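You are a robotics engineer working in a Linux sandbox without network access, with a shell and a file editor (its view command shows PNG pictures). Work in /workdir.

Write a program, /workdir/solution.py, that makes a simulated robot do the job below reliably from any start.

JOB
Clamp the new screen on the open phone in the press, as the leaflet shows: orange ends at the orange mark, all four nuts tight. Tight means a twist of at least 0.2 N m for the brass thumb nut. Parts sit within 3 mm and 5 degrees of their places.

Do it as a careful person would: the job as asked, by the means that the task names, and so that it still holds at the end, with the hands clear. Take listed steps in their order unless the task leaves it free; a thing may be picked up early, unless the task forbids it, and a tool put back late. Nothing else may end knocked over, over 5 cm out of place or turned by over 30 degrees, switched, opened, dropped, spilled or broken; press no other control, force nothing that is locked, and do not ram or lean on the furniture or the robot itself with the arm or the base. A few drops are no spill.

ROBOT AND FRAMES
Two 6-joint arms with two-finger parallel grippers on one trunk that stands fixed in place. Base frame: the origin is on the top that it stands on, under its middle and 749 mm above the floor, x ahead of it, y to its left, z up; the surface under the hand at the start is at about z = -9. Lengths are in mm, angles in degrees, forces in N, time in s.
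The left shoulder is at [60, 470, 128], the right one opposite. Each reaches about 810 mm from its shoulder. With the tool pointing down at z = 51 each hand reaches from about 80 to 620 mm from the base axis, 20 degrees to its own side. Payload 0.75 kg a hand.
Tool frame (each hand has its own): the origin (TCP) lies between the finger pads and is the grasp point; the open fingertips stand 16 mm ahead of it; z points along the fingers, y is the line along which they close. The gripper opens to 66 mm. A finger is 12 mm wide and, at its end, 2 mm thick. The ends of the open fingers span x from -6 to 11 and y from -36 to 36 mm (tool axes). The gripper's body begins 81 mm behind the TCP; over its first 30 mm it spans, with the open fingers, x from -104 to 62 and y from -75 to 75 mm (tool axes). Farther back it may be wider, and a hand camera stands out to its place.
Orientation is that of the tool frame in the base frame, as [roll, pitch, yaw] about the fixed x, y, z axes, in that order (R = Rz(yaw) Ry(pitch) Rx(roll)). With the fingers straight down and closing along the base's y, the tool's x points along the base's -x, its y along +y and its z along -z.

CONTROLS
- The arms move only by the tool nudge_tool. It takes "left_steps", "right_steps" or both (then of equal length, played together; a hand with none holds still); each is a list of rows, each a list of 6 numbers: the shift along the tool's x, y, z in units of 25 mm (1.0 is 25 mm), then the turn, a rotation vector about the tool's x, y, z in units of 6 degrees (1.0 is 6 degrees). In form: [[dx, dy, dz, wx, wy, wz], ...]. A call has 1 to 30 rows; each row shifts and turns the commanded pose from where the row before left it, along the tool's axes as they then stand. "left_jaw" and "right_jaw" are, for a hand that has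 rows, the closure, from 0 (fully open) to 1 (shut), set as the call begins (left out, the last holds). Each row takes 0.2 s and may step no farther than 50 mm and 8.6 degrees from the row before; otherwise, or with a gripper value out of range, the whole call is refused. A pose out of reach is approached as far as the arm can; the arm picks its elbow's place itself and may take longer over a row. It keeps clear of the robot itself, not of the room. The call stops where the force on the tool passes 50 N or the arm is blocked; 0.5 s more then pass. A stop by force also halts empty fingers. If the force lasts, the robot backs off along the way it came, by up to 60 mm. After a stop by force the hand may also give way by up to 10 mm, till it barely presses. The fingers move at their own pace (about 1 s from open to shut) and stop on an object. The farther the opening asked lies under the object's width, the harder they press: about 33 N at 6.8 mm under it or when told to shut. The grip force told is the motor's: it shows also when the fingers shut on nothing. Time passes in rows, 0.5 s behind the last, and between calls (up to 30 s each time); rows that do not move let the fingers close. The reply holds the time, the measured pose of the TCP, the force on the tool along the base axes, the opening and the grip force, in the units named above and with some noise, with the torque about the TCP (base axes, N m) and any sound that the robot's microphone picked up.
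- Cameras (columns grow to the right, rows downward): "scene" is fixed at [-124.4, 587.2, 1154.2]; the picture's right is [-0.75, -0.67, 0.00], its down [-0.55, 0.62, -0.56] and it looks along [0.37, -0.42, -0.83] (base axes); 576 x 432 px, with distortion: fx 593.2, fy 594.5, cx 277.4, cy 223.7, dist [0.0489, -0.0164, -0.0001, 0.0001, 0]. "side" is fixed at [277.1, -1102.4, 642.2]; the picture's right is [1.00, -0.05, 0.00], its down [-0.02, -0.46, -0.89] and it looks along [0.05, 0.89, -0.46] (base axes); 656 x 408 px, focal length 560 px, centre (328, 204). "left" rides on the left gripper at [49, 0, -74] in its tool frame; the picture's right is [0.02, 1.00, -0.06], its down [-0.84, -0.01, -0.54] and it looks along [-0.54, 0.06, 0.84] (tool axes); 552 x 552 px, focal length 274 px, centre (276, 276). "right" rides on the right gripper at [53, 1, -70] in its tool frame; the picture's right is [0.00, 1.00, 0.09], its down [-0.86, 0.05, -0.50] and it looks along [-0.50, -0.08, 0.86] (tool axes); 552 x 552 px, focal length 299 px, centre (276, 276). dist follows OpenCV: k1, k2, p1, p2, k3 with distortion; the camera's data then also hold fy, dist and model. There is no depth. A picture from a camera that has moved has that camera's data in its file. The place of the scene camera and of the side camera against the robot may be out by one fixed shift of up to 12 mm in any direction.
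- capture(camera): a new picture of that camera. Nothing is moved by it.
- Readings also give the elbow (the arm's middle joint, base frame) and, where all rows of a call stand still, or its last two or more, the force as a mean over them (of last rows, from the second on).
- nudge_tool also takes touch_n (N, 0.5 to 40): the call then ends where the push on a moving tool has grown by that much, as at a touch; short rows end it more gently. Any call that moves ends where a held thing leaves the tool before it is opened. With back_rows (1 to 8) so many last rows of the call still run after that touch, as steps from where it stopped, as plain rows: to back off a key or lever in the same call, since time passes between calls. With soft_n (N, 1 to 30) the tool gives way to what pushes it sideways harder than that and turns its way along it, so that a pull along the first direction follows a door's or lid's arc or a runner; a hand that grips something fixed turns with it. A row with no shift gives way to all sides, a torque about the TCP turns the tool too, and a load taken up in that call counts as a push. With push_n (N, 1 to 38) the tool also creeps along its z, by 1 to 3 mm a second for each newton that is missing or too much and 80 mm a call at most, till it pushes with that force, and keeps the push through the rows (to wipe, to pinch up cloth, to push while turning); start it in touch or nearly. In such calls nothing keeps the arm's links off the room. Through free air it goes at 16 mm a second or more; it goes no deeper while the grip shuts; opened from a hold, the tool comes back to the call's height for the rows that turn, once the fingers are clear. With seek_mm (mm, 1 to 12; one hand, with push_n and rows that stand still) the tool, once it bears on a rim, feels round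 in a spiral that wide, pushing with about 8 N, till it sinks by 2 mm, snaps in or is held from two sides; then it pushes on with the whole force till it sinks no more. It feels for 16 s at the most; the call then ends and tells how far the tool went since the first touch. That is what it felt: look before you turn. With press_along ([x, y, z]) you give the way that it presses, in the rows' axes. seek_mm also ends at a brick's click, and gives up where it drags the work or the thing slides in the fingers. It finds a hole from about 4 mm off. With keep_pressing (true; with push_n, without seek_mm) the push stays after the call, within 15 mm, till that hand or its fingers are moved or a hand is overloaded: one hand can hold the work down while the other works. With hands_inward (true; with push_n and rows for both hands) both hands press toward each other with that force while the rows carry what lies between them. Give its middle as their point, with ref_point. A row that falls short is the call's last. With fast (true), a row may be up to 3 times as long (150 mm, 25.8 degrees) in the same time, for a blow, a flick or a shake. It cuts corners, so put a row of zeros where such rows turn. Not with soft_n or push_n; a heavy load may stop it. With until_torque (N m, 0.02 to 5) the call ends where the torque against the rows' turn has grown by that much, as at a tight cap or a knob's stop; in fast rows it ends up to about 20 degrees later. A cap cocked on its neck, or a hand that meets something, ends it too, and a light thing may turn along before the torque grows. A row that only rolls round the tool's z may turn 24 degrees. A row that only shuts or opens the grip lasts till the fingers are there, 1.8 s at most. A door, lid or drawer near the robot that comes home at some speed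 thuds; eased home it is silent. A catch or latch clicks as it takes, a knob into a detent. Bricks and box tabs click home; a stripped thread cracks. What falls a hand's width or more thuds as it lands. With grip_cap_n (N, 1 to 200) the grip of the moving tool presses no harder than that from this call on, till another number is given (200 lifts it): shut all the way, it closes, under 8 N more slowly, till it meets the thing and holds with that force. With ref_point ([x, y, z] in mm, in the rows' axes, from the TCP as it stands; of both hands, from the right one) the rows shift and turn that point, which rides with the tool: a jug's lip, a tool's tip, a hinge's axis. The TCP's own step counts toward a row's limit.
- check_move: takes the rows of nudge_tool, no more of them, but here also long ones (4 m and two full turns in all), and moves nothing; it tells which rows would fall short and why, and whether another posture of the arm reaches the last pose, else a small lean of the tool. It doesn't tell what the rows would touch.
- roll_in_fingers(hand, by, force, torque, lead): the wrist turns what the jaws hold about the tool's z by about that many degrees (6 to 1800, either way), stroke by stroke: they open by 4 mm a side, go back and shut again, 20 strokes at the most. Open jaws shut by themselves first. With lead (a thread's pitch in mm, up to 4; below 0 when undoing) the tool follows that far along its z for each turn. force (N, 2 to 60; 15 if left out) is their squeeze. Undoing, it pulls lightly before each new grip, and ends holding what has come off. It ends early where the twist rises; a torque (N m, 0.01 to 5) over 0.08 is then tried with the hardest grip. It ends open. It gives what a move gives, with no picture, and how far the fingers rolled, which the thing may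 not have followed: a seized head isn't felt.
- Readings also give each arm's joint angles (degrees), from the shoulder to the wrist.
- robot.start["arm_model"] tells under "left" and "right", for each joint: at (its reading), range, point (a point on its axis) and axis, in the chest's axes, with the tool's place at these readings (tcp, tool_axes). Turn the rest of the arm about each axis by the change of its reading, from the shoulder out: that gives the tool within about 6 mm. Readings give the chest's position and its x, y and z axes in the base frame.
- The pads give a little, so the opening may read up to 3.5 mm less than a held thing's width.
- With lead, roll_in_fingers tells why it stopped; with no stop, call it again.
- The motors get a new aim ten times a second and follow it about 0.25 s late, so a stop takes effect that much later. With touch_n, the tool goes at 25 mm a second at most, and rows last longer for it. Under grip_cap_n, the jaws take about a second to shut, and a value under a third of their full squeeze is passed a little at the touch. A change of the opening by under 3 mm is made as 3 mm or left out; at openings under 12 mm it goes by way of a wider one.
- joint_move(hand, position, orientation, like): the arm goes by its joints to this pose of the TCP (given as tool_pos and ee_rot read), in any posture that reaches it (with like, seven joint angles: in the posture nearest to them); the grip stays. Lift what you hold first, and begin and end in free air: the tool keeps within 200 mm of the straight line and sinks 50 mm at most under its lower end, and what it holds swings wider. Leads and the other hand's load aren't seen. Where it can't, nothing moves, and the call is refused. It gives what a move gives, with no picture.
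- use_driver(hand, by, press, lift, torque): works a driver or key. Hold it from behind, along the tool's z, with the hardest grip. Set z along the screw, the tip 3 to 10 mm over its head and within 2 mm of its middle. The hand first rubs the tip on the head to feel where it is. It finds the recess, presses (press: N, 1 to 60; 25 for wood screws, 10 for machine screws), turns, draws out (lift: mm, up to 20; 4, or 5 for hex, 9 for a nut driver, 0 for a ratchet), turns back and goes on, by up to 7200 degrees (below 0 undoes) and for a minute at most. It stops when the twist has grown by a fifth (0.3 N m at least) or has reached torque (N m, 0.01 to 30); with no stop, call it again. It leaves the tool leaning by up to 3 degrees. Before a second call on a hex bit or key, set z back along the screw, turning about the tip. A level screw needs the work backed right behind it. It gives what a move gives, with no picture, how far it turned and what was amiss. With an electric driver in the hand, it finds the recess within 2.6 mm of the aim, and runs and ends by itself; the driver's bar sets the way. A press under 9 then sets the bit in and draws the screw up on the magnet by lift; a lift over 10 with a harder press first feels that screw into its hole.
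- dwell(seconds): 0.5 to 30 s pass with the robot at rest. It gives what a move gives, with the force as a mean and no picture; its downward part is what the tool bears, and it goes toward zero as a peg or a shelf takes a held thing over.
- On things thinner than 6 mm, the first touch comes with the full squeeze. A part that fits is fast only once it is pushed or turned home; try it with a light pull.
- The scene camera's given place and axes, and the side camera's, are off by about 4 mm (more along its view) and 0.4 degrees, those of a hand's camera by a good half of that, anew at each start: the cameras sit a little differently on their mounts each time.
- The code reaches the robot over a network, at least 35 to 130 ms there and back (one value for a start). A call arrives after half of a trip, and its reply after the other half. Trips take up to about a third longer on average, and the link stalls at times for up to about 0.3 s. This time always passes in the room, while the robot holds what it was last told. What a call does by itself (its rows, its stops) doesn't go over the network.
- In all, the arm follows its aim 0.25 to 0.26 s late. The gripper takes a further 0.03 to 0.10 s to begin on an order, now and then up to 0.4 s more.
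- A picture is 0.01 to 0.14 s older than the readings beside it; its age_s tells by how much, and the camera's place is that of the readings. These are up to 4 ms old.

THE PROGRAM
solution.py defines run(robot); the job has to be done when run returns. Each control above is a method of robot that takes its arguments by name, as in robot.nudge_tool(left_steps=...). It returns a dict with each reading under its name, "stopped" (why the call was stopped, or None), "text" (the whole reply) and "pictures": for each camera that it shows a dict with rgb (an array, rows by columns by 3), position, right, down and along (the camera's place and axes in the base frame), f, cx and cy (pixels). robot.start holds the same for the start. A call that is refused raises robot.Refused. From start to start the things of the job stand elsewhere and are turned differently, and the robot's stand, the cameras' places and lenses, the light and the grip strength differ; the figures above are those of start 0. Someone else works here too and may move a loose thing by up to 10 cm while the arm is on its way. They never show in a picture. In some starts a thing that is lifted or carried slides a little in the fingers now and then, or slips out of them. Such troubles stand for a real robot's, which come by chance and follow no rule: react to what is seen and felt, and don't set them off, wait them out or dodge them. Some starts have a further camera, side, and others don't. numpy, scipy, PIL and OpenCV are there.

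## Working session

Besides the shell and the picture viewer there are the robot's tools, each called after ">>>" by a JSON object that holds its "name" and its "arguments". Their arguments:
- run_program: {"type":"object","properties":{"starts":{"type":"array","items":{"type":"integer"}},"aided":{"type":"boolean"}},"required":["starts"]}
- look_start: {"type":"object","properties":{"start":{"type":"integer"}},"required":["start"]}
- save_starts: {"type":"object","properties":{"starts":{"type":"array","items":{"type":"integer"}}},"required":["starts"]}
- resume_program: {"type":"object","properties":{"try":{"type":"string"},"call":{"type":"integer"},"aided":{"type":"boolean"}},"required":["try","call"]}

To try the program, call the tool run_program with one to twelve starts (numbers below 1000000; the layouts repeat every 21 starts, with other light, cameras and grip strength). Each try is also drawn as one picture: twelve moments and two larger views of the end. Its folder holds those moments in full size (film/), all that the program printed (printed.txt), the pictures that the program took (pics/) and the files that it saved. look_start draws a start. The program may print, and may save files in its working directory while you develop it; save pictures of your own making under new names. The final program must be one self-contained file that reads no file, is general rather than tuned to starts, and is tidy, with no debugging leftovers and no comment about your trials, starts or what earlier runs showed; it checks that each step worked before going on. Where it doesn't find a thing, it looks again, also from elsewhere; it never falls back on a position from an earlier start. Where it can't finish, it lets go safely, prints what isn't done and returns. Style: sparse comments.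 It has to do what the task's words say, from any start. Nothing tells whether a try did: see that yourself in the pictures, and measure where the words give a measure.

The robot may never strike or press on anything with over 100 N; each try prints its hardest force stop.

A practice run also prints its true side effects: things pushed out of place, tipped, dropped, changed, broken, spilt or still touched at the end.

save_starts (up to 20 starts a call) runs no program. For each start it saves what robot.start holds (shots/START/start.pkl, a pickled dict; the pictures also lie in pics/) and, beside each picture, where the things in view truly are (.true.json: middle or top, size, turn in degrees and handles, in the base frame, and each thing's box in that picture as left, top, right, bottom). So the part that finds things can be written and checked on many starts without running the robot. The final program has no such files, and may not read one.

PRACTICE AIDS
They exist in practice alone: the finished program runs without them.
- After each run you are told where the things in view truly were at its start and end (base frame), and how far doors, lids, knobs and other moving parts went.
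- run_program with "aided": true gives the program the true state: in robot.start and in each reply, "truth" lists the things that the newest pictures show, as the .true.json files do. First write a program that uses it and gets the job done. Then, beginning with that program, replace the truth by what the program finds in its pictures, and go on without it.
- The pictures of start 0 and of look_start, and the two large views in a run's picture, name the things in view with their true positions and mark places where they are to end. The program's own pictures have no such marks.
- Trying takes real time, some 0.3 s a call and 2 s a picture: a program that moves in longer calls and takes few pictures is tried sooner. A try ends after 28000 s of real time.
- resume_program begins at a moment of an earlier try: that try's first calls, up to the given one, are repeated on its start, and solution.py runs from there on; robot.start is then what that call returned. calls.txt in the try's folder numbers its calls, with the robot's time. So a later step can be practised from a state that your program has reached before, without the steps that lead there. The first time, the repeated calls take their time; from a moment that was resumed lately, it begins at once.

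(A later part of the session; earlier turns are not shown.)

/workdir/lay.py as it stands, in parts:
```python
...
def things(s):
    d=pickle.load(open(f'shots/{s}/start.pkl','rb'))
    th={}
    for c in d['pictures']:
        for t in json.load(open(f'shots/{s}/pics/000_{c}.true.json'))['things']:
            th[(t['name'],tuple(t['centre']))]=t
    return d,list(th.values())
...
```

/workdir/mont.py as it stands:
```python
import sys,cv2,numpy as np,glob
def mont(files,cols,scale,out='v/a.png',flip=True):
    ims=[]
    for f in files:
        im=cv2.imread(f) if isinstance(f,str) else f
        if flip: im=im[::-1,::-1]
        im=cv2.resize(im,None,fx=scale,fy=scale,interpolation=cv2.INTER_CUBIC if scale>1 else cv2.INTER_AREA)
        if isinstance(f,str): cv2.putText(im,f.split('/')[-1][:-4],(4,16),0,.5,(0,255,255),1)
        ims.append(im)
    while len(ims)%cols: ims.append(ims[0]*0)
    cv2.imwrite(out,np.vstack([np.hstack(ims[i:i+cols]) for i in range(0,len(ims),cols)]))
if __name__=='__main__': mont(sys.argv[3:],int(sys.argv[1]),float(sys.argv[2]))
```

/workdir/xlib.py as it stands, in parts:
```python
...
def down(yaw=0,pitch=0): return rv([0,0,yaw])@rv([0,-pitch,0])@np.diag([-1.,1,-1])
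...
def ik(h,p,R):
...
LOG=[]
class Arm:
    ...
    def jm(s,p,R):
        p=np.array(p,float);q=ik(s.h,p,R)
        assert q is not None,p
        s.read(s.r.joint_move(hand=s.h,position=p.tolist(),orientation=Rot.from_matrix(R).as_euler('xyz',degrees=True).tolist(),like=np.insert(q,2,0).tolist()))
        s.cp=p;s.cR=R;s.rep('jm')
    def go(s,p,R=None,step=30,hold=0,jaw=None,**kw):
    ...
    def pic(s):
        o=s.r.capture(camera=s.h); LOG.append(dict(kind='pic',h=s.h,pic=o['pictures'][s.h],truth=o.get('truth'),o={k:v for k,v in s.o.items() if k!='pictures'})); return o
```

>>> {"name": "run_program", "arguments": {"starts": [0]}}

```text
start 0: the program ran to its end; ended at 47 s after 52 calls; force stops 0; side effects: none; picture: runs/004_start0/film.png
truly, at the start (base frame, mm): press base middle [345.0, -33.0, 23.0], turned -67.0 degrees; blue end nest middle [196.0, 8.0, 5.0], turned 150.0 degrees; blue end nest middle [338.0, 141.0, 5.0], turned -86.0 degrees; red bed block middle [477.0, 190.0, -5.0], turned -119.0 degrees; open phone body middle [267.0, -284.0, 5.0], turned -102.0 degrees; new screen middle [364.0, -268.0, 3.0], turned 102.0 degrees; green rubber pad middle [494.0, -65.0, -5.0], turned -88.0 degrees; pressure plate middle [447.0, -253.0, 5.0], turned -63.0 degrees; black cross bar middle [190.0, -86.0, -5.0], turned -125.0 degrees; black cross bar middle [441.0, 337.0, -5.0], turned 180.0 degrees; brass thumb nut middle [209.0, 168.0, -2.0], turned 140.0 degrees; brass thumb nut middle [116.0, 207.0, -2.0], turned 150.0 degrees; brass thumb nut middle [251.0, 194.0, -2.0], turned -6.0 degrees; brass thumb nut middle [406.0, 194.0, -2.0], turned -175.0 degrees; leaflet middle [643.0, -13.0, 132.0], turned -85.0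 degrees; ribbed rest middle [360.0, -269.0, -4.0], turned -79.0 degrees
truly, at the end (base frame, mm): press base middle [345.0, -33.0, 23.0], turned -67.0 degrees; blue end nest middle [196.0, 8.0, 5.0], turned 150.0 degrees; blue end nest middle [338.0, 141.0, 5.0], turned -86.0 degrees; red bed block middle [477.0, 190.0, -5.0], turned -119.0 degrees; open phone body middle [267.0, -284.0, 5.0], turned -102.0 degrees; new screen middle [364.0, -268.0, 3.0], turned 102.0 degrees; green rubber pad middle [494.0, -65.0, -5.0], turned -88.0 degrees; pressure plate middle [447.0, -253.0, 5.0], turned -63.0 degrees; black cross bar middle [190.0, -86.0, -5.0], turned -125.0 degrees; black cross bar middle [441.0, 337.0, -5.0], turned 180.0 degrees; brass thumb nut middle [209.0, 168.0, -2.0], turned 140.0 degrees; brass thumb nut middle [116.0, 207.0, -2.0], turned 150.0 degrees; brass thumb nut middle [251.0, 194.0, -2.0], turned -6.0 degrees; brass thumb nut middle [406.0, 194.0, -2.0], turned -175.0 degrees; ribbed rest middle [360.0, -269.0, -4.0], turned -79.0 degrees; frame glue carton middle [578.0, 358.0, 27.0], turned -123.0 degrees
66.0  
r go 26.5 [ 300. -100.  148.] err [  0.1  -3.9 -16.9] dq [-0.33  1.5   1.01  0.   -0.22 -0.43] F [ 0.6 -0.5 -2.5] w 66.0  
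r go 27.3 [ 300. -100.  150.] err [ -0.2  -4.4 -17.9] dq [-0.33  1.57  1.21  0.   -0.17 -0.43] F [ 1.2  1.  -3.4] w 66.0  
r go 28.0 [ 300. -100.  152.] err [  0.   -4.4 -17.5] dq [-0.33  1.63  1.    0.   -0.13 -0.43] F [ 0.2 -0.8 -4.1] w 66.0  
r go 28.8 [ 300. -100.  154.] err [ -0.3  -4.7 -17.3] dq [-0.33  1.49  1.2   0.   -0.19 -0.43] F [ 0.3  0.4 -2.1] w 66.0  
r jm 29.6 [300. -98. 154.] err [  0.   -4.1 -14.7] dq [-0.37  1.16  1.19  0.   -0.25 -0.47] F [-0.8 -2.  -2. ] w 66.0  
r jm 30.4 [300. -96. 154.] err [  0.1  -4.2 -10.8] dq [-0.31  0.82  0.89 -0.   -0.01 -0.41] F [-1.6 -3.2 -1.6] w 66.0  
r jm 31.1 [300. -94. 154.] err [-0.2 -4.4 -9.1] dq [-0.35  0.49  0.99 -0.   -0.08 -0.35] F [-2.1 -4.5 -1.7] w 66.0  
r jm 31.9 [300. -92. 154.] err [ 0.3 -4.2 -7.9] dq [-0.29  0.45  0.9   0.    0.05 -0.39] F [-2.7 -5.2 -1.6] w 66.0  
r jm 32.7 [300. -90. 154.] err [-0.3 -4.3 -8. ] dq [-0.32  0.41  1.01  0.   -0.02 -0.42] F [-2.8 -5.3 -1.8] w 66.0  
r jm 33.5 [300. -88. 154.] err [ 0.  -4.2 -8.4] dq [-0.26  0.47  0.92 -0.    0.   -0.36] F [-3.6 -5.3 -0.8] w 66.0  
r jm 34.2 [300. -90. 154.] err [ 0.1 -2.1 -8.4] dq [-0.12  0.81  0.31  0.    0.18 -0.22] F [-0.1  0.1  0.3] w 66.0  
r jm 35.0 [300. -92. 154.] err [ -0.2  -0.6 -10.1] dq [ 0.01  1.15  0.2   0.    0.15 -0.09] F [3.1 3.4 1.2] w 66.0  
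r jm 35.8 [300. -94. 154.] err [ -0.7   0.4 -11.9] dq [ 0.15  1.49 -0.01 -0.    0.12  0.05] F [3.1 4.4 1.4] w 66.0  
r jm 36.6 [300. -96. 154.] err [ -1.5   1.3 -14. ] dq [ 0.29  1.82 -0.11 -0.    0.19  0.19] F [3.  5.6 0.6] w 66.0  
r jm 37.4 [300. -98. 154.] err [ -2.8   1.5 -14. ] dq [0.43 1.76 0.09 0.   0.15 0.23] F [3.  5.6 0.6] w 66.0  
r jm 38.1 [ 300. -100.  154.] err [ -2.2   1.3 -13.8] dq [ 0.37  1.79 -0.    0.    0.21  0.17] F [2.9 5.7 0.1] w 66.0  
r dw 43.7 [ 300. -100.  154.] err [ -2.2   1.2 -13.7] dq [ 0.37  1.79 -0.    0.    0.11  0.17] F [3.1 5.9 0.9] w 66.0  
r go 44.6 [ 300. -100.  114.] err [-2.8  0.3 -3.3] dq [0.37 0.47 0.02 0.   0.31 0.17] F [-0.3  0.7  2.3] w 66.0  
r go 45.4 [ 300. -100.  114.] err [-2.7  0.5 -3.7] dq [0.37 0.47 0.12 0.   0.11 0.17] F [-0.9  0.9  1.9] w 66.0  
r go 46.4 [ 300. -100.  154.] err [ -3.4  -2.  -18.3] dq [ 0.27  1.69  1.1   0.   -0.19  0.07] F [-0.6  0.8 -1.9] w 66.0  
r go 47.1 [ 300. -100.  154.] err [ -3.9  -2.1 -17.6] dq [ 0.27  1.59  1.1   0.   -0.09  0.07] F [ 0.5  1.6 -2.1] w 66.0
```

```bash
cd /workdir; cut -c1-600 $(ls -d runs/* | tail -1)/printed.txt | tr -s ' '
```

```text
{'stopped': None, 'text': 'every row is in reach', 'every row is in reach': '', 'pictures': {}}
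right hand would fall short: row 1, 2, 3, 4, 5, 6 (row 1: the arm is stretched; short by 4.0 mm and 0.0 degrees; no clear posture reaches the last pose from here)
r jm 1.9 [ 300. -100. 150.] err [ 1.9 -1.4 -13.7] dq [-0.33 1.77 0.11 0. 0.03 0.07] F [3.6 5.9 1. ] w 66.0 
r go 2.6 [ 300. -100. 150.] err [ 1.3 -1.8 -13.6] dq [-0.33 1.57 0.31 0. 0.03 0.07] F [4.1 5.4 0.6] w 66.0 
r go 5.4 [ 300. -100. 150.] err [ 1.3 -1.8 -13.6] dq [-0.33 1.57 0.31 0. 0.03 0.07] F [ 4.5 6.1 -0.3] w 66.0 
r go 6.2 [ 302. -100. 150.] err [ -0.7 -1.8 -13.6] dq [-0.11 1.35 0.62 0. -0.08 -0.01] F [2. 3.5 0. ] w 66.0 
r go 7.0 [ 304. -100. 150.] err [ -2.9 -2.2 -13.6] dq [ 0.1 1.14 0.95 0. -0.08 0.1 ] F [-1. -1.6 -2.1] w 66.0 
r go 7.7 [ 306. -100. 150.] err [ -4.8 -2. -13.2] dq [ 0.32 0.92 1.27 -0. -0.19 0.12] F [-3.2 -1.9 -1.5] w 66.0 
r go 8.5 [ 308. -100. 150.] err [ -5.1 -1.4 -11.6] dq [ 0.43 0.7 1.2 -0. -0.3 0.13] F [-2.1 -2.2 -2.1] w 66.0 
r go 9.2 [ 310. -100. 150.] err [-4.7 -1.6 -9.4] dq [ 0.35 0.48 1.13 -0. -0.21 0.15] F [-2.7 -3.8 -0.9] w 66.0 
r go 10.0 [ 312. -100. 150.] err [-4.6 -1.7 -8.4] dq [ 0.36 0.26 1.27 0. -0.33 0.06] F [-4.6 -4.3 -0.6] w 66.0 
r go 10.8 [ 314. -100. 150.] err [-5. -1.8 -8.5] dq [ 0.37 0.23 1.31 0. -0.34 0.07] F [-3.8 -5.5 -1.1] w 66.0 
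r go 11.6 [ 316. -100. 150.] err [-4.8 -2. -8.9] dq [ 0.38 0.21 1.35 0. -0.36 0.08] F [-3.4 -4.6 -1.5] w 66.0 
r go 12.5 [ 314. -100. 150.] err [-2.7 -1.7 -8.2] dq [ 0.17 0.53 0.91 0. -0.14 -0.23] F [-0.4 -1.2 -0.2] w 66.0 
r go 13.2 [ 312. -100. 150.] err [-0.6 -1.6 -8.2] dq [-0.04 0.76 0.57 0. -0.13 -0.44] F [0.3 0.9 0.9] w 66.0 
r go 14.2 [ 310. -100. 150.] err [ 1.2 -2.4 -9.4] dq [-0.25 0.98 0.43 -0. -0.11 -0.55] F [2. 2.7 1.4] w 66.0 
r go 15.0 [ 308. -100. 150.] err [ 1.5 -2. -10.5] dq [-0.37 1.2 0.3 -0. -0. -0.57] F [2.9 3.8 1. ] w 66.0 
r go 15.7 [ 306. -100. 150.] err [ 2.3 -2.4 -12. ] dq [-0.38 1.42 0.27 -0. 0.01 -0.58] F [3.4 4.4 0.1] w 66.0 
r go 16.5 [ 304. -100. 150.] err [ 2. -2.2 -14.1] dq [-0.4 1.64 0.35 0. -0.08 -0.6 ] F [4. 5.7 0.3] w 66.0 
r go 17.3 [ 302. -100. 150.] err [ 2. -2. -13.7] dq [-0.41 1.65 0.22 0. 0.02 -0.51] F [ 4.5 5.7 -0.2] w 66.0 
r go 18.1 [ 300. -100. 150.] err [ 2.2 -2.2 -13.4] dq [-0.43 1.67 0.21 0. 0.03 -0.53] F [3.1 4.9 0.2] w 66.0 
r go 18.8 [ 300. -100. 148.] err [ 1.7 -2.4 -12.9] dq [-0.33 1.5 0.21 0. 0.08 -0.53] F [1.9 4.6 0.5] w 66.0 
r go 19.6 [ 300. -100. 146.] err [ 2.2 -1.8 -11.9] dq [-0.33 1.44 0.13 0. 0.04 -0.53] F [3.8 4. 1. ] w 66.0 
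r go 20.4 [ 300. -100. 144.] err [ 2. -1.8 -11.7] dq [-0.33 1.37 0.14 -0. -0.01 -0.53] F [3.7 4.1 0.8] w 66.0 
r go 21.1 [ 300. -100. 142.] err [ 1.7 -2. -11.5] dq [-0.33 1.3 0.26 -0. -0.05 -0.43] F [3.2 3.7 0.8] w 66.0 
r go 21.9 [ 300. -100. 140.] err [ 2. -1.6 -9.8] dq [-0.33 1.22 -0.02 -0. 0.1 -0.43] F [3.4 5. 1. ] w 66.0 
r go 22.7 [ 300. -100. 138.] err [ 1.5 -2. -9.7] dq [-0.33 1.15 0.2 -0. 0.05 -0.43] F [3.1 4.9 0.7] w 66.0 
r go 23.5 [ 300. -100. 140.] err [ 1.2 -2.4 -11.7] dq [-0.33 1.22 0.48 -0. -0.1 -0.43] F [ 1.4 1. -0.3] w 66.0 
r go 24.2 [ 300. -100. 142.] err [ 0.7 -3.3 -13.9] dq [-0.33 1.3 0.76 -0. -0.15 -0.43] F [ 1.6 1. -1. ] w 66.0 
r go 25.0 [ 300. -100. 144.] err [ -0.1 -4.1 -15.8] dq [-0.33 1.37 1.04 -0. -0.21 -0.43] F [-0.5 0.7 -2.3] w 66.0 
r go 25.8 [ 300. -100. 146.] err [ -0.5 -4.7 -17.2] dq [-0.33 1.44 1.13 0. -0.26 -0.43] F [ 0.1 0. -3.1] w 66.0 
r go 26.5 [ 300. -100. 148.] err [ 0.1 -3.9 -16.9] dq [-0.33 1.5 1.01 0. -0.22 -0.43] F [ 0.6 -0.5 -2.5] w 66.0 
r go 27.3 [ 300. -100. 150.] err [ -0.2 -4.4 -17.9] dq [-0.33 1.57 1.21 0. -0.17 -0.43] F [ 1.2 1. -3.4] w 66.0 
r go 28.0 [ 300. -100. 152.] err [ 0. -4.4 -17.5] dq [-0.33 1.63 1. 0. -0.13 -0.43] F [ 0.2 -0.8 -4.1] w 66.0 
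r go 28.8 [ 300. -100. 154.] err [ -0.3 -4.7 -17.3] dq [-0.33 1.49 1.2 0. -0.19 -0.43] F [ 0.3 0.4 -2.1] w 66.0 
r jm 29.6 [300. -98. 154.] err [ 0. -4.1 -14.7] dq [-0.37 1.16 1.19 0. -0.25 -0.47] F [-0.8 -2. -2. ] w 66.0 
r jm 30.4 [300. -96. 154.] err [ 0.1 -4.2 -10.8] dq [-0.31 0.82 0.89 -0. -0.01 -0.41] F [-1.6 -3.2 -1.6] w 66.0 
r jm 31.1 [300. -94. 154.] err [-0.2 -4.4 -9.1] dq [-0.35 0.49 0.99 -0. -0.08 -0.35] F [-2.1 -4.5 -1.7] w 66.0 
r jm 31.9 [300. -92. 154.] err [ 0.3 -4.2 -7.9] dq [-0.29 0.45 0.9 0. 0.05 -0.39] F [-2.7 -5.2 -1.6] w 66.0 
r jm 32.7 [300. -90. 154.] err [-0.3 -4.3 -8. ] dq [-0.32 0.41 1.01 0. -0.02 -0.42] F [-2.8 -5.3 -1.8] w 66.0 
r jm 33.5 [300. -88. 154.] err [ 0. -4.2 -8.4] dq [-0.26 0.47 0.92 -0. 0. -0.36] F [-3.6 -5.3 -0.8] w 66.0 
r jm 34.2 [300. -90. 154.] err [ 0.1 -2.1 -8.4] dq [-0.12 0.81 0.31 0. 0.18 -0.22] F [-0.1 0.1 0.3] w 66.0 
r jm 35.0 [300. -92. 154.] err [ -0.2 -0.6 -10.1] dq [ 0.01 1.15 0.2 0. 0.15 -0.09] F [3.1 3.4 1.2] w 66.0 
r jm 35.8 [300. -94. 154.] err [ -0.7 0.4 -11.9] dq [ 0.15 1.49 -0.01 -0. 0.12 0.05] F [3.1 4.4 1.4] w 66.0 
r jm 36.6 [300. -96. 154.] err [ -1.5 1.3 -14. ] dq [ 0.29 1.82 -0.11 -0. 0.19 0.19] F [3. 5.6 0.6] w 66.0 
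r jm 37.4 [300. -98. 154.] err [ -2.8 1.5 -14. ] dq [0.43 1.76 0.09 0. 0.15 0.23] F [3. 5.6 0.6] w 66.0 
r jm 38.1 [ 300. -100. 154.] err [ -2.2 1.3 -13.8] dq [ 0.37 1.79 -0. 0. 0.21 0.17] F [2.9 5.7 0.1] w 66.0 
r dw 43.7 [ 300. -100. 154.] err [ -2.2 1.2 -13.7] dq [ 0.37 1.79 -0. 0. 0.11 0.17] F [3.1 5.9 0.9] w 66.0 
r go 44.6 [ 300. -100. 114.] err [-2.8 0.3 -3.3] dq [0.37 0.47 0.02 0. 0.31 0.17] F [-0.3 0.7 2.3] w 66.0 
r go 45.4 [ 300. -100. 114.] err [-2.7 0.5 -3.7] dq [0.37 0.47 0.12 0. 0.11 0.17] F [-0.9 0.9 1.9] w 66.0 
r go 46.4 [ 300. -100. 154.] err [ -3.4 -2. -18.3] dq [ 0.27 1.69 1.1 0. -0.19 0.07] F [-0.6 0.8 -1.9] w 66.0 
r go 47.1 [ 300. -100. 154.] err [ -3.9 -2.1 -17.6] dq [ 0.27 1.59 1.1 0. -0.09 0.07] F [ 0.5 1.6 -2.1] w 66.0 
```

```bash
cd /workdir; python3 - <<'E'
from lay import *
import collections
S=collections.defaultdict(list)
LAY={}
for s in range(21):
    d,th=things(s);seen=set();LAY[s]=[t for t in th if t['name'] in col]
    for t in th:
        if t['name'] in col and t['name'] not in seen: S[t['name']].append(t['size']);seen.add(t['name'])
A=np.hstack([np.array(v) for v in S.values()])
sc=(A*A[0]).sum(1)/(A[0]**2).sum()
for it in range(5):
    m=(A*sc[:,None]).sum(0)/(sc**2).sum();sc=(A*m).sum(1)/(m**2).sum()
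k=180/m[0];m*=k;sc/=k
print(np.round(sc,3))
for i,n in enumerate(S): print(n,np.round(m[3*i:3*i+3],2),np.abs(A-sc[:,None]*m)[:,3*i:3*i+3].max(0).round(2))
pickle.dump((LAY,sc),open('layouts.pkl','wb'))
for s in range(21):
    th=LAY[s];b=[t for t in th if t['name']=='press base'][0];a=np.radians(b['yaw']);R=np.array([[np.cos(a),-np.sin(a)],[np.sin(a),np.cos(a)]])
    P=np.array([[0,0],[34,48],[34,-48],[-34,48],[-34,-48]])*sc[s]@R.T+b['centre'][:2]
    dl=lambda p:np.round(np.linalg.norm(np.array(p)[...,:2]-[60,470],axis=-1)).astype(int);dr=lambda p:np.round(np.linalg.norm(np.array(p)[...,:2]-[60,-470],axis=-1)).astype(int)
    allp=np.array([t['centre'] for t in th])
    scr=[t for t in th if t['name']=='open phone body'][0]
    print(s,'L',dl(P),'R',dr(P),'parts near/far',np.minimum(dl(allp),dr(allp)).min(),np.minimum(dl(allp),dr(allp)).max(),'x',allp[:,0].min(),allp[:,0].max(),'y',allp[:,1].min(),allp[:,1].max(),'rest h',scr['foot_top_z'][0]-b['foot_top_z'][0])
print([(t['name'],t['centre'][:2],t['yaw']) for t in LAY[12]])
E
sed -i "s/        print(s.h\[0\],tag\(.*\)extra or '')/        print(s.h[0],tag\1extra or '',file=OUT,flush=True)/; s/^LOG=\[\]/LOG=[];OUT=open('out.txt','w')/" xlib.py
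cat xlib.py > solution.py; cat >> solution.py <<'E'
def view(A,pt,yaw,pitch,dist,zmin):
    R=down(yaw,pitch)
    ray=R@np.array([-.42,0,.907]);cam=np.array(pt)-ray*dist;p=cam-R@[50,0,-73]
    if p[2]<zmin: p=p-ray*(zmin-p[2])/-ray[2]
    q=ik(A.h,p,R)
    if q is None or abs(q[5])>170 or q[4]>122 or abs(q[3])>120: print('skip',pt,yaw,pitch,q,file=OUT);return
    try:
        A.jm(p+[0,0,12],R)
        if abs(A.p[2]-p[2])>6: A.jm(A.cp+[0,0,p[2]-A.p[2]],R)
        A.go(A.cp);A.pic()
    except A.r.Refused as e: print('refused',e,file=OUT)
def run(robot):
    R=Arm(robot,'right');L=Arm(robot,'left')
    T={}
    for t in robot.start['truth']: T.setdefault(t['name'],[]).append(t)
    L.jm([300,400,200],down(0))
    b=np.array(T['press base'][0]['centre'])
    for yaw in(-80,-30,20,70,120,170,220):
        view(R,b-[0,0,15],yaw,-15,200,110)
        view(R,b,yaw,15,170,95)
    for n in('open phone body','new screen','pressure plate','green rubber pad'):
        c=T[n][0]['centre']
        R.jm([R.cp[0],R.cp[1],140],R.cR)
        view(R,c,20,-22,130,60)
        if n!='green rubber pad': view(R,c,100,30,130,60)
    R.jm([R.cp[0],R.cp[1],140],R.cR);R.jm([300,-400,200],down(0))
    for yaw in(-160,-70,20): view(L,b-[0,0,15],yaw,0,200,110)
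    L.jm([300,300,150],down(0))
    t=max(T['blue end nest'],key=lambda t:t['centre'][1])
    for yaw in(-180,-135,-90,-45,0,45,90):
        view(L,t['centre'],yaw,-20 if yaw%90 else 25,100,52)
    L.jm([300,300,150],down(0))
    for n in('black cross bar','brass thumb nut','red bed block'):
        t=max(T[n],key=lambda t:t['centre'][1])
        view(L,t['centre'],-40,-24,110,35)
        view(L,t['centre'],-60,20,100,35)
        L.jm([L.cp[0],L.cp[1],120],L.cR)
    pickle.dump(LOG,open('log.pkl','wb'))
E
```

```text
[0.999 0.97  1.072 0.967 0.938 1.03  1.01  1.013 0.983 1.027 1.072 1.063
 1.063 1.039 1.081 1.039 1.055 1.024 1.042 0.973 1.007]
press base [180.   124.05  63.22] [0.44 0.37 0.52]
blue end nest [25.02 70.11 28.98] [0.47 0.54 0.51]
red bed block [44.02 35.96  8.01] [0.45 0.53 0.52]
open phone body [124.05  57.95   6.94] [0.37 0.5  0.56]
new screen [124.05  57.95   2.89] [0.37 0.5  0.71]
green rubber pad [123.12  57.02   8.01] [0.51 0.51 0.52]
pressure plate [123.3   57.44   5.86] [0.52 0.58 0.5 ]
black cross bar [ 17.89 115.85   8.99] [0.57 0.64 0.48]
brass thumb nut [26.97 26.97 14.07] [0.48 0.48 0.49]
0 L [578 619 609 552 541] R [522 545 463 580 504] parts near/far 269 594 x 116.0 494.0 y -284.0 337.0 rest h 11.0
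1 L [457 407 453 468 508] R [595 606 645 545 588] parts near/far 133 547 x 28.0 441.0 y -181.0 438.0 rest h 12.0
2 L [542 601 548 542 484] R [508 495 457 561 527] parts near/far 233 578 x 83.0 429.0 y -260.0 306.0 rest h 12.0
3 L [518 571 525 517 467] R [580 578 528 632 587] parts near/far 188 619 x 199.0 653.0 y -231.0 399.0 rest h 11.0
4 L [494 534 520 472 457] R [516 518 465 568 520] parts near/far 284 631 x 209.0 552.0 y -220.0 412.0 rest h 10.0
5 L [483 441 537 430 528] R [520 581 501 546 460] parts near/far 173 620 x 81.0 474.0 y -234.0 454.0 rest h 12.0
6 L [564 615 581 553 515] R [483 482 430 538 492] parts near/far 237 560 x 62.0 423.0 y -245.0 335.0 rest h 12.0
7 L [483 534 437 532 434] R [549 491 556 548 606] parts near/far 146 593 x 47.0 529.0 y -237.0 362.0 rest h 11.0
8 L [438 487 456 428 391] R [603 600 550 656 610] parts near/far 163 528 x 36.0 439.0 y -182.0 418.0 rest h 10.0
9 L [527 581 538 522 474] R [548 546 493 603 556] parts near/far 171 588 x 111.0 447.0 y -256.0 401.0 rest h 11.0
10 L [578 639 580 584 519] R [547 544 490 604 557] parts near/far 239 599 x 127.0 539.0 y -222.0 342.0 rest h 11.0
11 L [575 613 515 636 542] R [485 422 509 468 547] parts near/far 148 595 x 75.0 449.0 y -235.0 356.0 rest h 11.0
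12 L [516 550 558 478 487] R [454 455 396 512 460] parts near/far 156 584 x 99.0 434.0 y -255.0 359.0 rest h 12.0
13 L [434 455 373 495 420] R [587 533 632 544 642] parts near/far 274 559 x 238.0 520.0 y -254.0 386.0 rest h 11.0
14 L [467 529 466 476 406] R [625 614 573 680 643] parts near/far 129 566 x 101.0 469.0 y -187.0 379.0 rest h 11.0
15 L [453 513 425 487 393] R [666 634 632 705 702] parts near/far 205 579 x 137.0 546.0 y -111.0 458.0 rest h 12.0
16 L [572 628 582 568 517] R [553 560 494 613 554] parts near/far 262 613 x 24.0 490.0 y -299.0 432.0 rest h 11.0
17 L [523 558 465 582 493] R [486 428 521 455 544] parts near/far 231 612 x 71.0 469.0 y -220.0 360.0 rest h 11.0
18 L [602 657 615 595 549] R [533 544 473 593 528] parts near/far 178 635 x 117.0 488.0 y -269.0 361.0 rest h 11.0
19 L [459 516 440 484 402] R [566 526 545 592 608] parts near/far 140 578 x 89.0 426.0 y -205.0 409.0 rest h 11.0
20 L [564 617 577 558 513] R [523 525 468 579 527] parts near/far 122 542 x 114.0 498.0 y -285.0 361.0 rest h 10.0
[('press base', [178.0, -32.0], -72.0), ('blue end nest', [312.0, -35.0], -69.0), ('blue end nest', [391.0, 354.0], -170.0), ('red bed block', [223.0, 160.0], -1.0), ('open phone body', [434.0, -217.0], 104.0), ('new screen', [353.0, -229.0], -77.0), ('green rubber pad', [415.0, 6.0], -99.0), ('pressure plate', [272.0, -255.0], 92.0), ('black cross bar', [99.0, 319.0], -23.0), ('black cross bar', [109.0, 132.0], -88.0), ('brass thumb nut', [343.0, 133.0], 58.0), ('brass thumb nut', [244.0, 359.0], -172.0), ('brass thumb nut', [295.0, 213.0], 64.0), ('brass thumb nut', [288.0, 272.0], -111.0)]
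```

>>> {"name": "run_program", "arguments": {"starts": [12], "aided": true}}

```text
start 12: the program ran to its end; ended at 122 s after 130 calls; force stops 0; side effects: none; picture: runs/005_start12/film.png
truly, at the start (base frame, mm): press base middle [178.0, -32.0, 26.0], turned -72.0 degrees; blue end nest middle [312.0, -35.0, 8.0], turned -69.0 degrees; blue end nest middle [391.0, 354.0, 8.0], turned -170.0 degrees; red bed block middle [223.0, 160.0, -4.0], turned -1.0 degrees; open phone body middle [434.0, -217.0, 8.0], turned 104.0 degrees; new screen middle [353.0, -229.0, 5.0], turned -77.0 degrees; green rubber pad middle [415.0, 6.0, -4.0], turned -99.0 degrees; pressure plate middle [272.0, -255.0, 7.0], turned 92.0 degrees; black cross bar middle [99.0, 319.0, -3.0], turned -23.0 degrees; black cross bar middle [109.0, 132.0, -3.0], turned -88.0 degrees; brass thumb nut middle [343.0, 133.0, 0.0], turned 58.0 degrees; brass thumb nut middle [244.0, 359.0, 0.0], turned -172.0 degrees; brass thumb nut middle [295.0, 213.0, 0.0], turned 64.0 degrees; brass thumb nut middle [288.0, 272.0, 0.0], turned -111.0 degrees; ribbed rest middle [350.0, -229.0, -2.0], turned -69.0 degrees; leaflet middle [579.0, 12.0, 123.0], turned -89.0 degrees
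truly, at the end (base frame, mm): press base middle [178.0, -32.0, 26.0], turned -72.0 degrees; blue end nest middle [312.0, -35.0, 8.0], turned -69.0 degrees; blue end nest middle [391.0, 354.0, 8.0], turned -170.0 degrees; red bed block middle [223.0, 160.0, -4.0], turned -1.0 degrees; open phone body middle [434.0, -217.0, 8.0], turned 104.0 degrees; new screen middle [353.0, -229.0, 5.0], turned -77.0 degrees; green rubber pad middle [415.0, 6.0, -4.0], turned -99.0 degrees; pressure plate middle [272.0, -255.0, 7.0], turned 92.0 degrees; black cross bar middle [99.0, 319.0, -3.0], turned -23.0 degrees; black cross bar middle [109.0, 132.0, -3.0], turned -88.0 degrees; brass thumb nut middle [343.0, 133.0, 0.0], turned 58.0 degrees; brass thumb nut middle [244.0, 359.0, 0.0], turned -172.0 degrees; brass thumb nut middle [248.0, 250.0, 0.0], turned 72.0 degrees; brass thumb nut middle [288.0, 272.0, 0.0], turned -111.0 degrees; brown link board middle [310.0, -445.0, 5.0], turned -66.0 degrees; silver shield can middle [243.0, -432.0, 6.0], turned -66.0 degrees
```

```bash
cd /workdir; D=$(ls -d runs/* | tail -1); grep -i "skip\|refus\|\['" $D/out.txt | cut -c1-300; ls $D/pics/*.png | xargs -n1 basename | tr '\n' ' '
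```

```text
skip [415.0, 6.0, -4.0] 20 -22 None
refused it found no way there; nothing moved
000_left.png 000_right.png 000_scene.png 000_side.png 004_right.png 008_right.png 011_right.png 015_right.png 018_right.png 021_right.png 025_right.png 028_right.png 032_right.png 035_right.png 039_right.png 042_right.png 045_right.png 049_right.png 055_right.png 058_right.png 063_right.png 067_right.png 073_right.png 077_right.png 085_left.png 088_left.png 092_left.png 098_left.png 101_left.png 106_left.png 111_left.png 114_left.png 119_left.png 123_left.png 129_left.png 136_left.png 140_left.png 146_left.png 150_left.png 
```

```bash
cd /workdir; D=runs/005_start12/pics; python3 mont.py 3 1.0 $D/0{18,21,28,35}_right.png $D/0{55,58}_right.png; python3 - <<'E'
from mont import *
D='runs/005_start12/pics/'
ims=[cv2.imread(D+f'{n:03d}_left.png')[100:360,150:410] for n in(98,101,106,111,114,119,140,150)]
mont(ims,4,1.7,'v/b.png')
E
```

```text
(no output)
```

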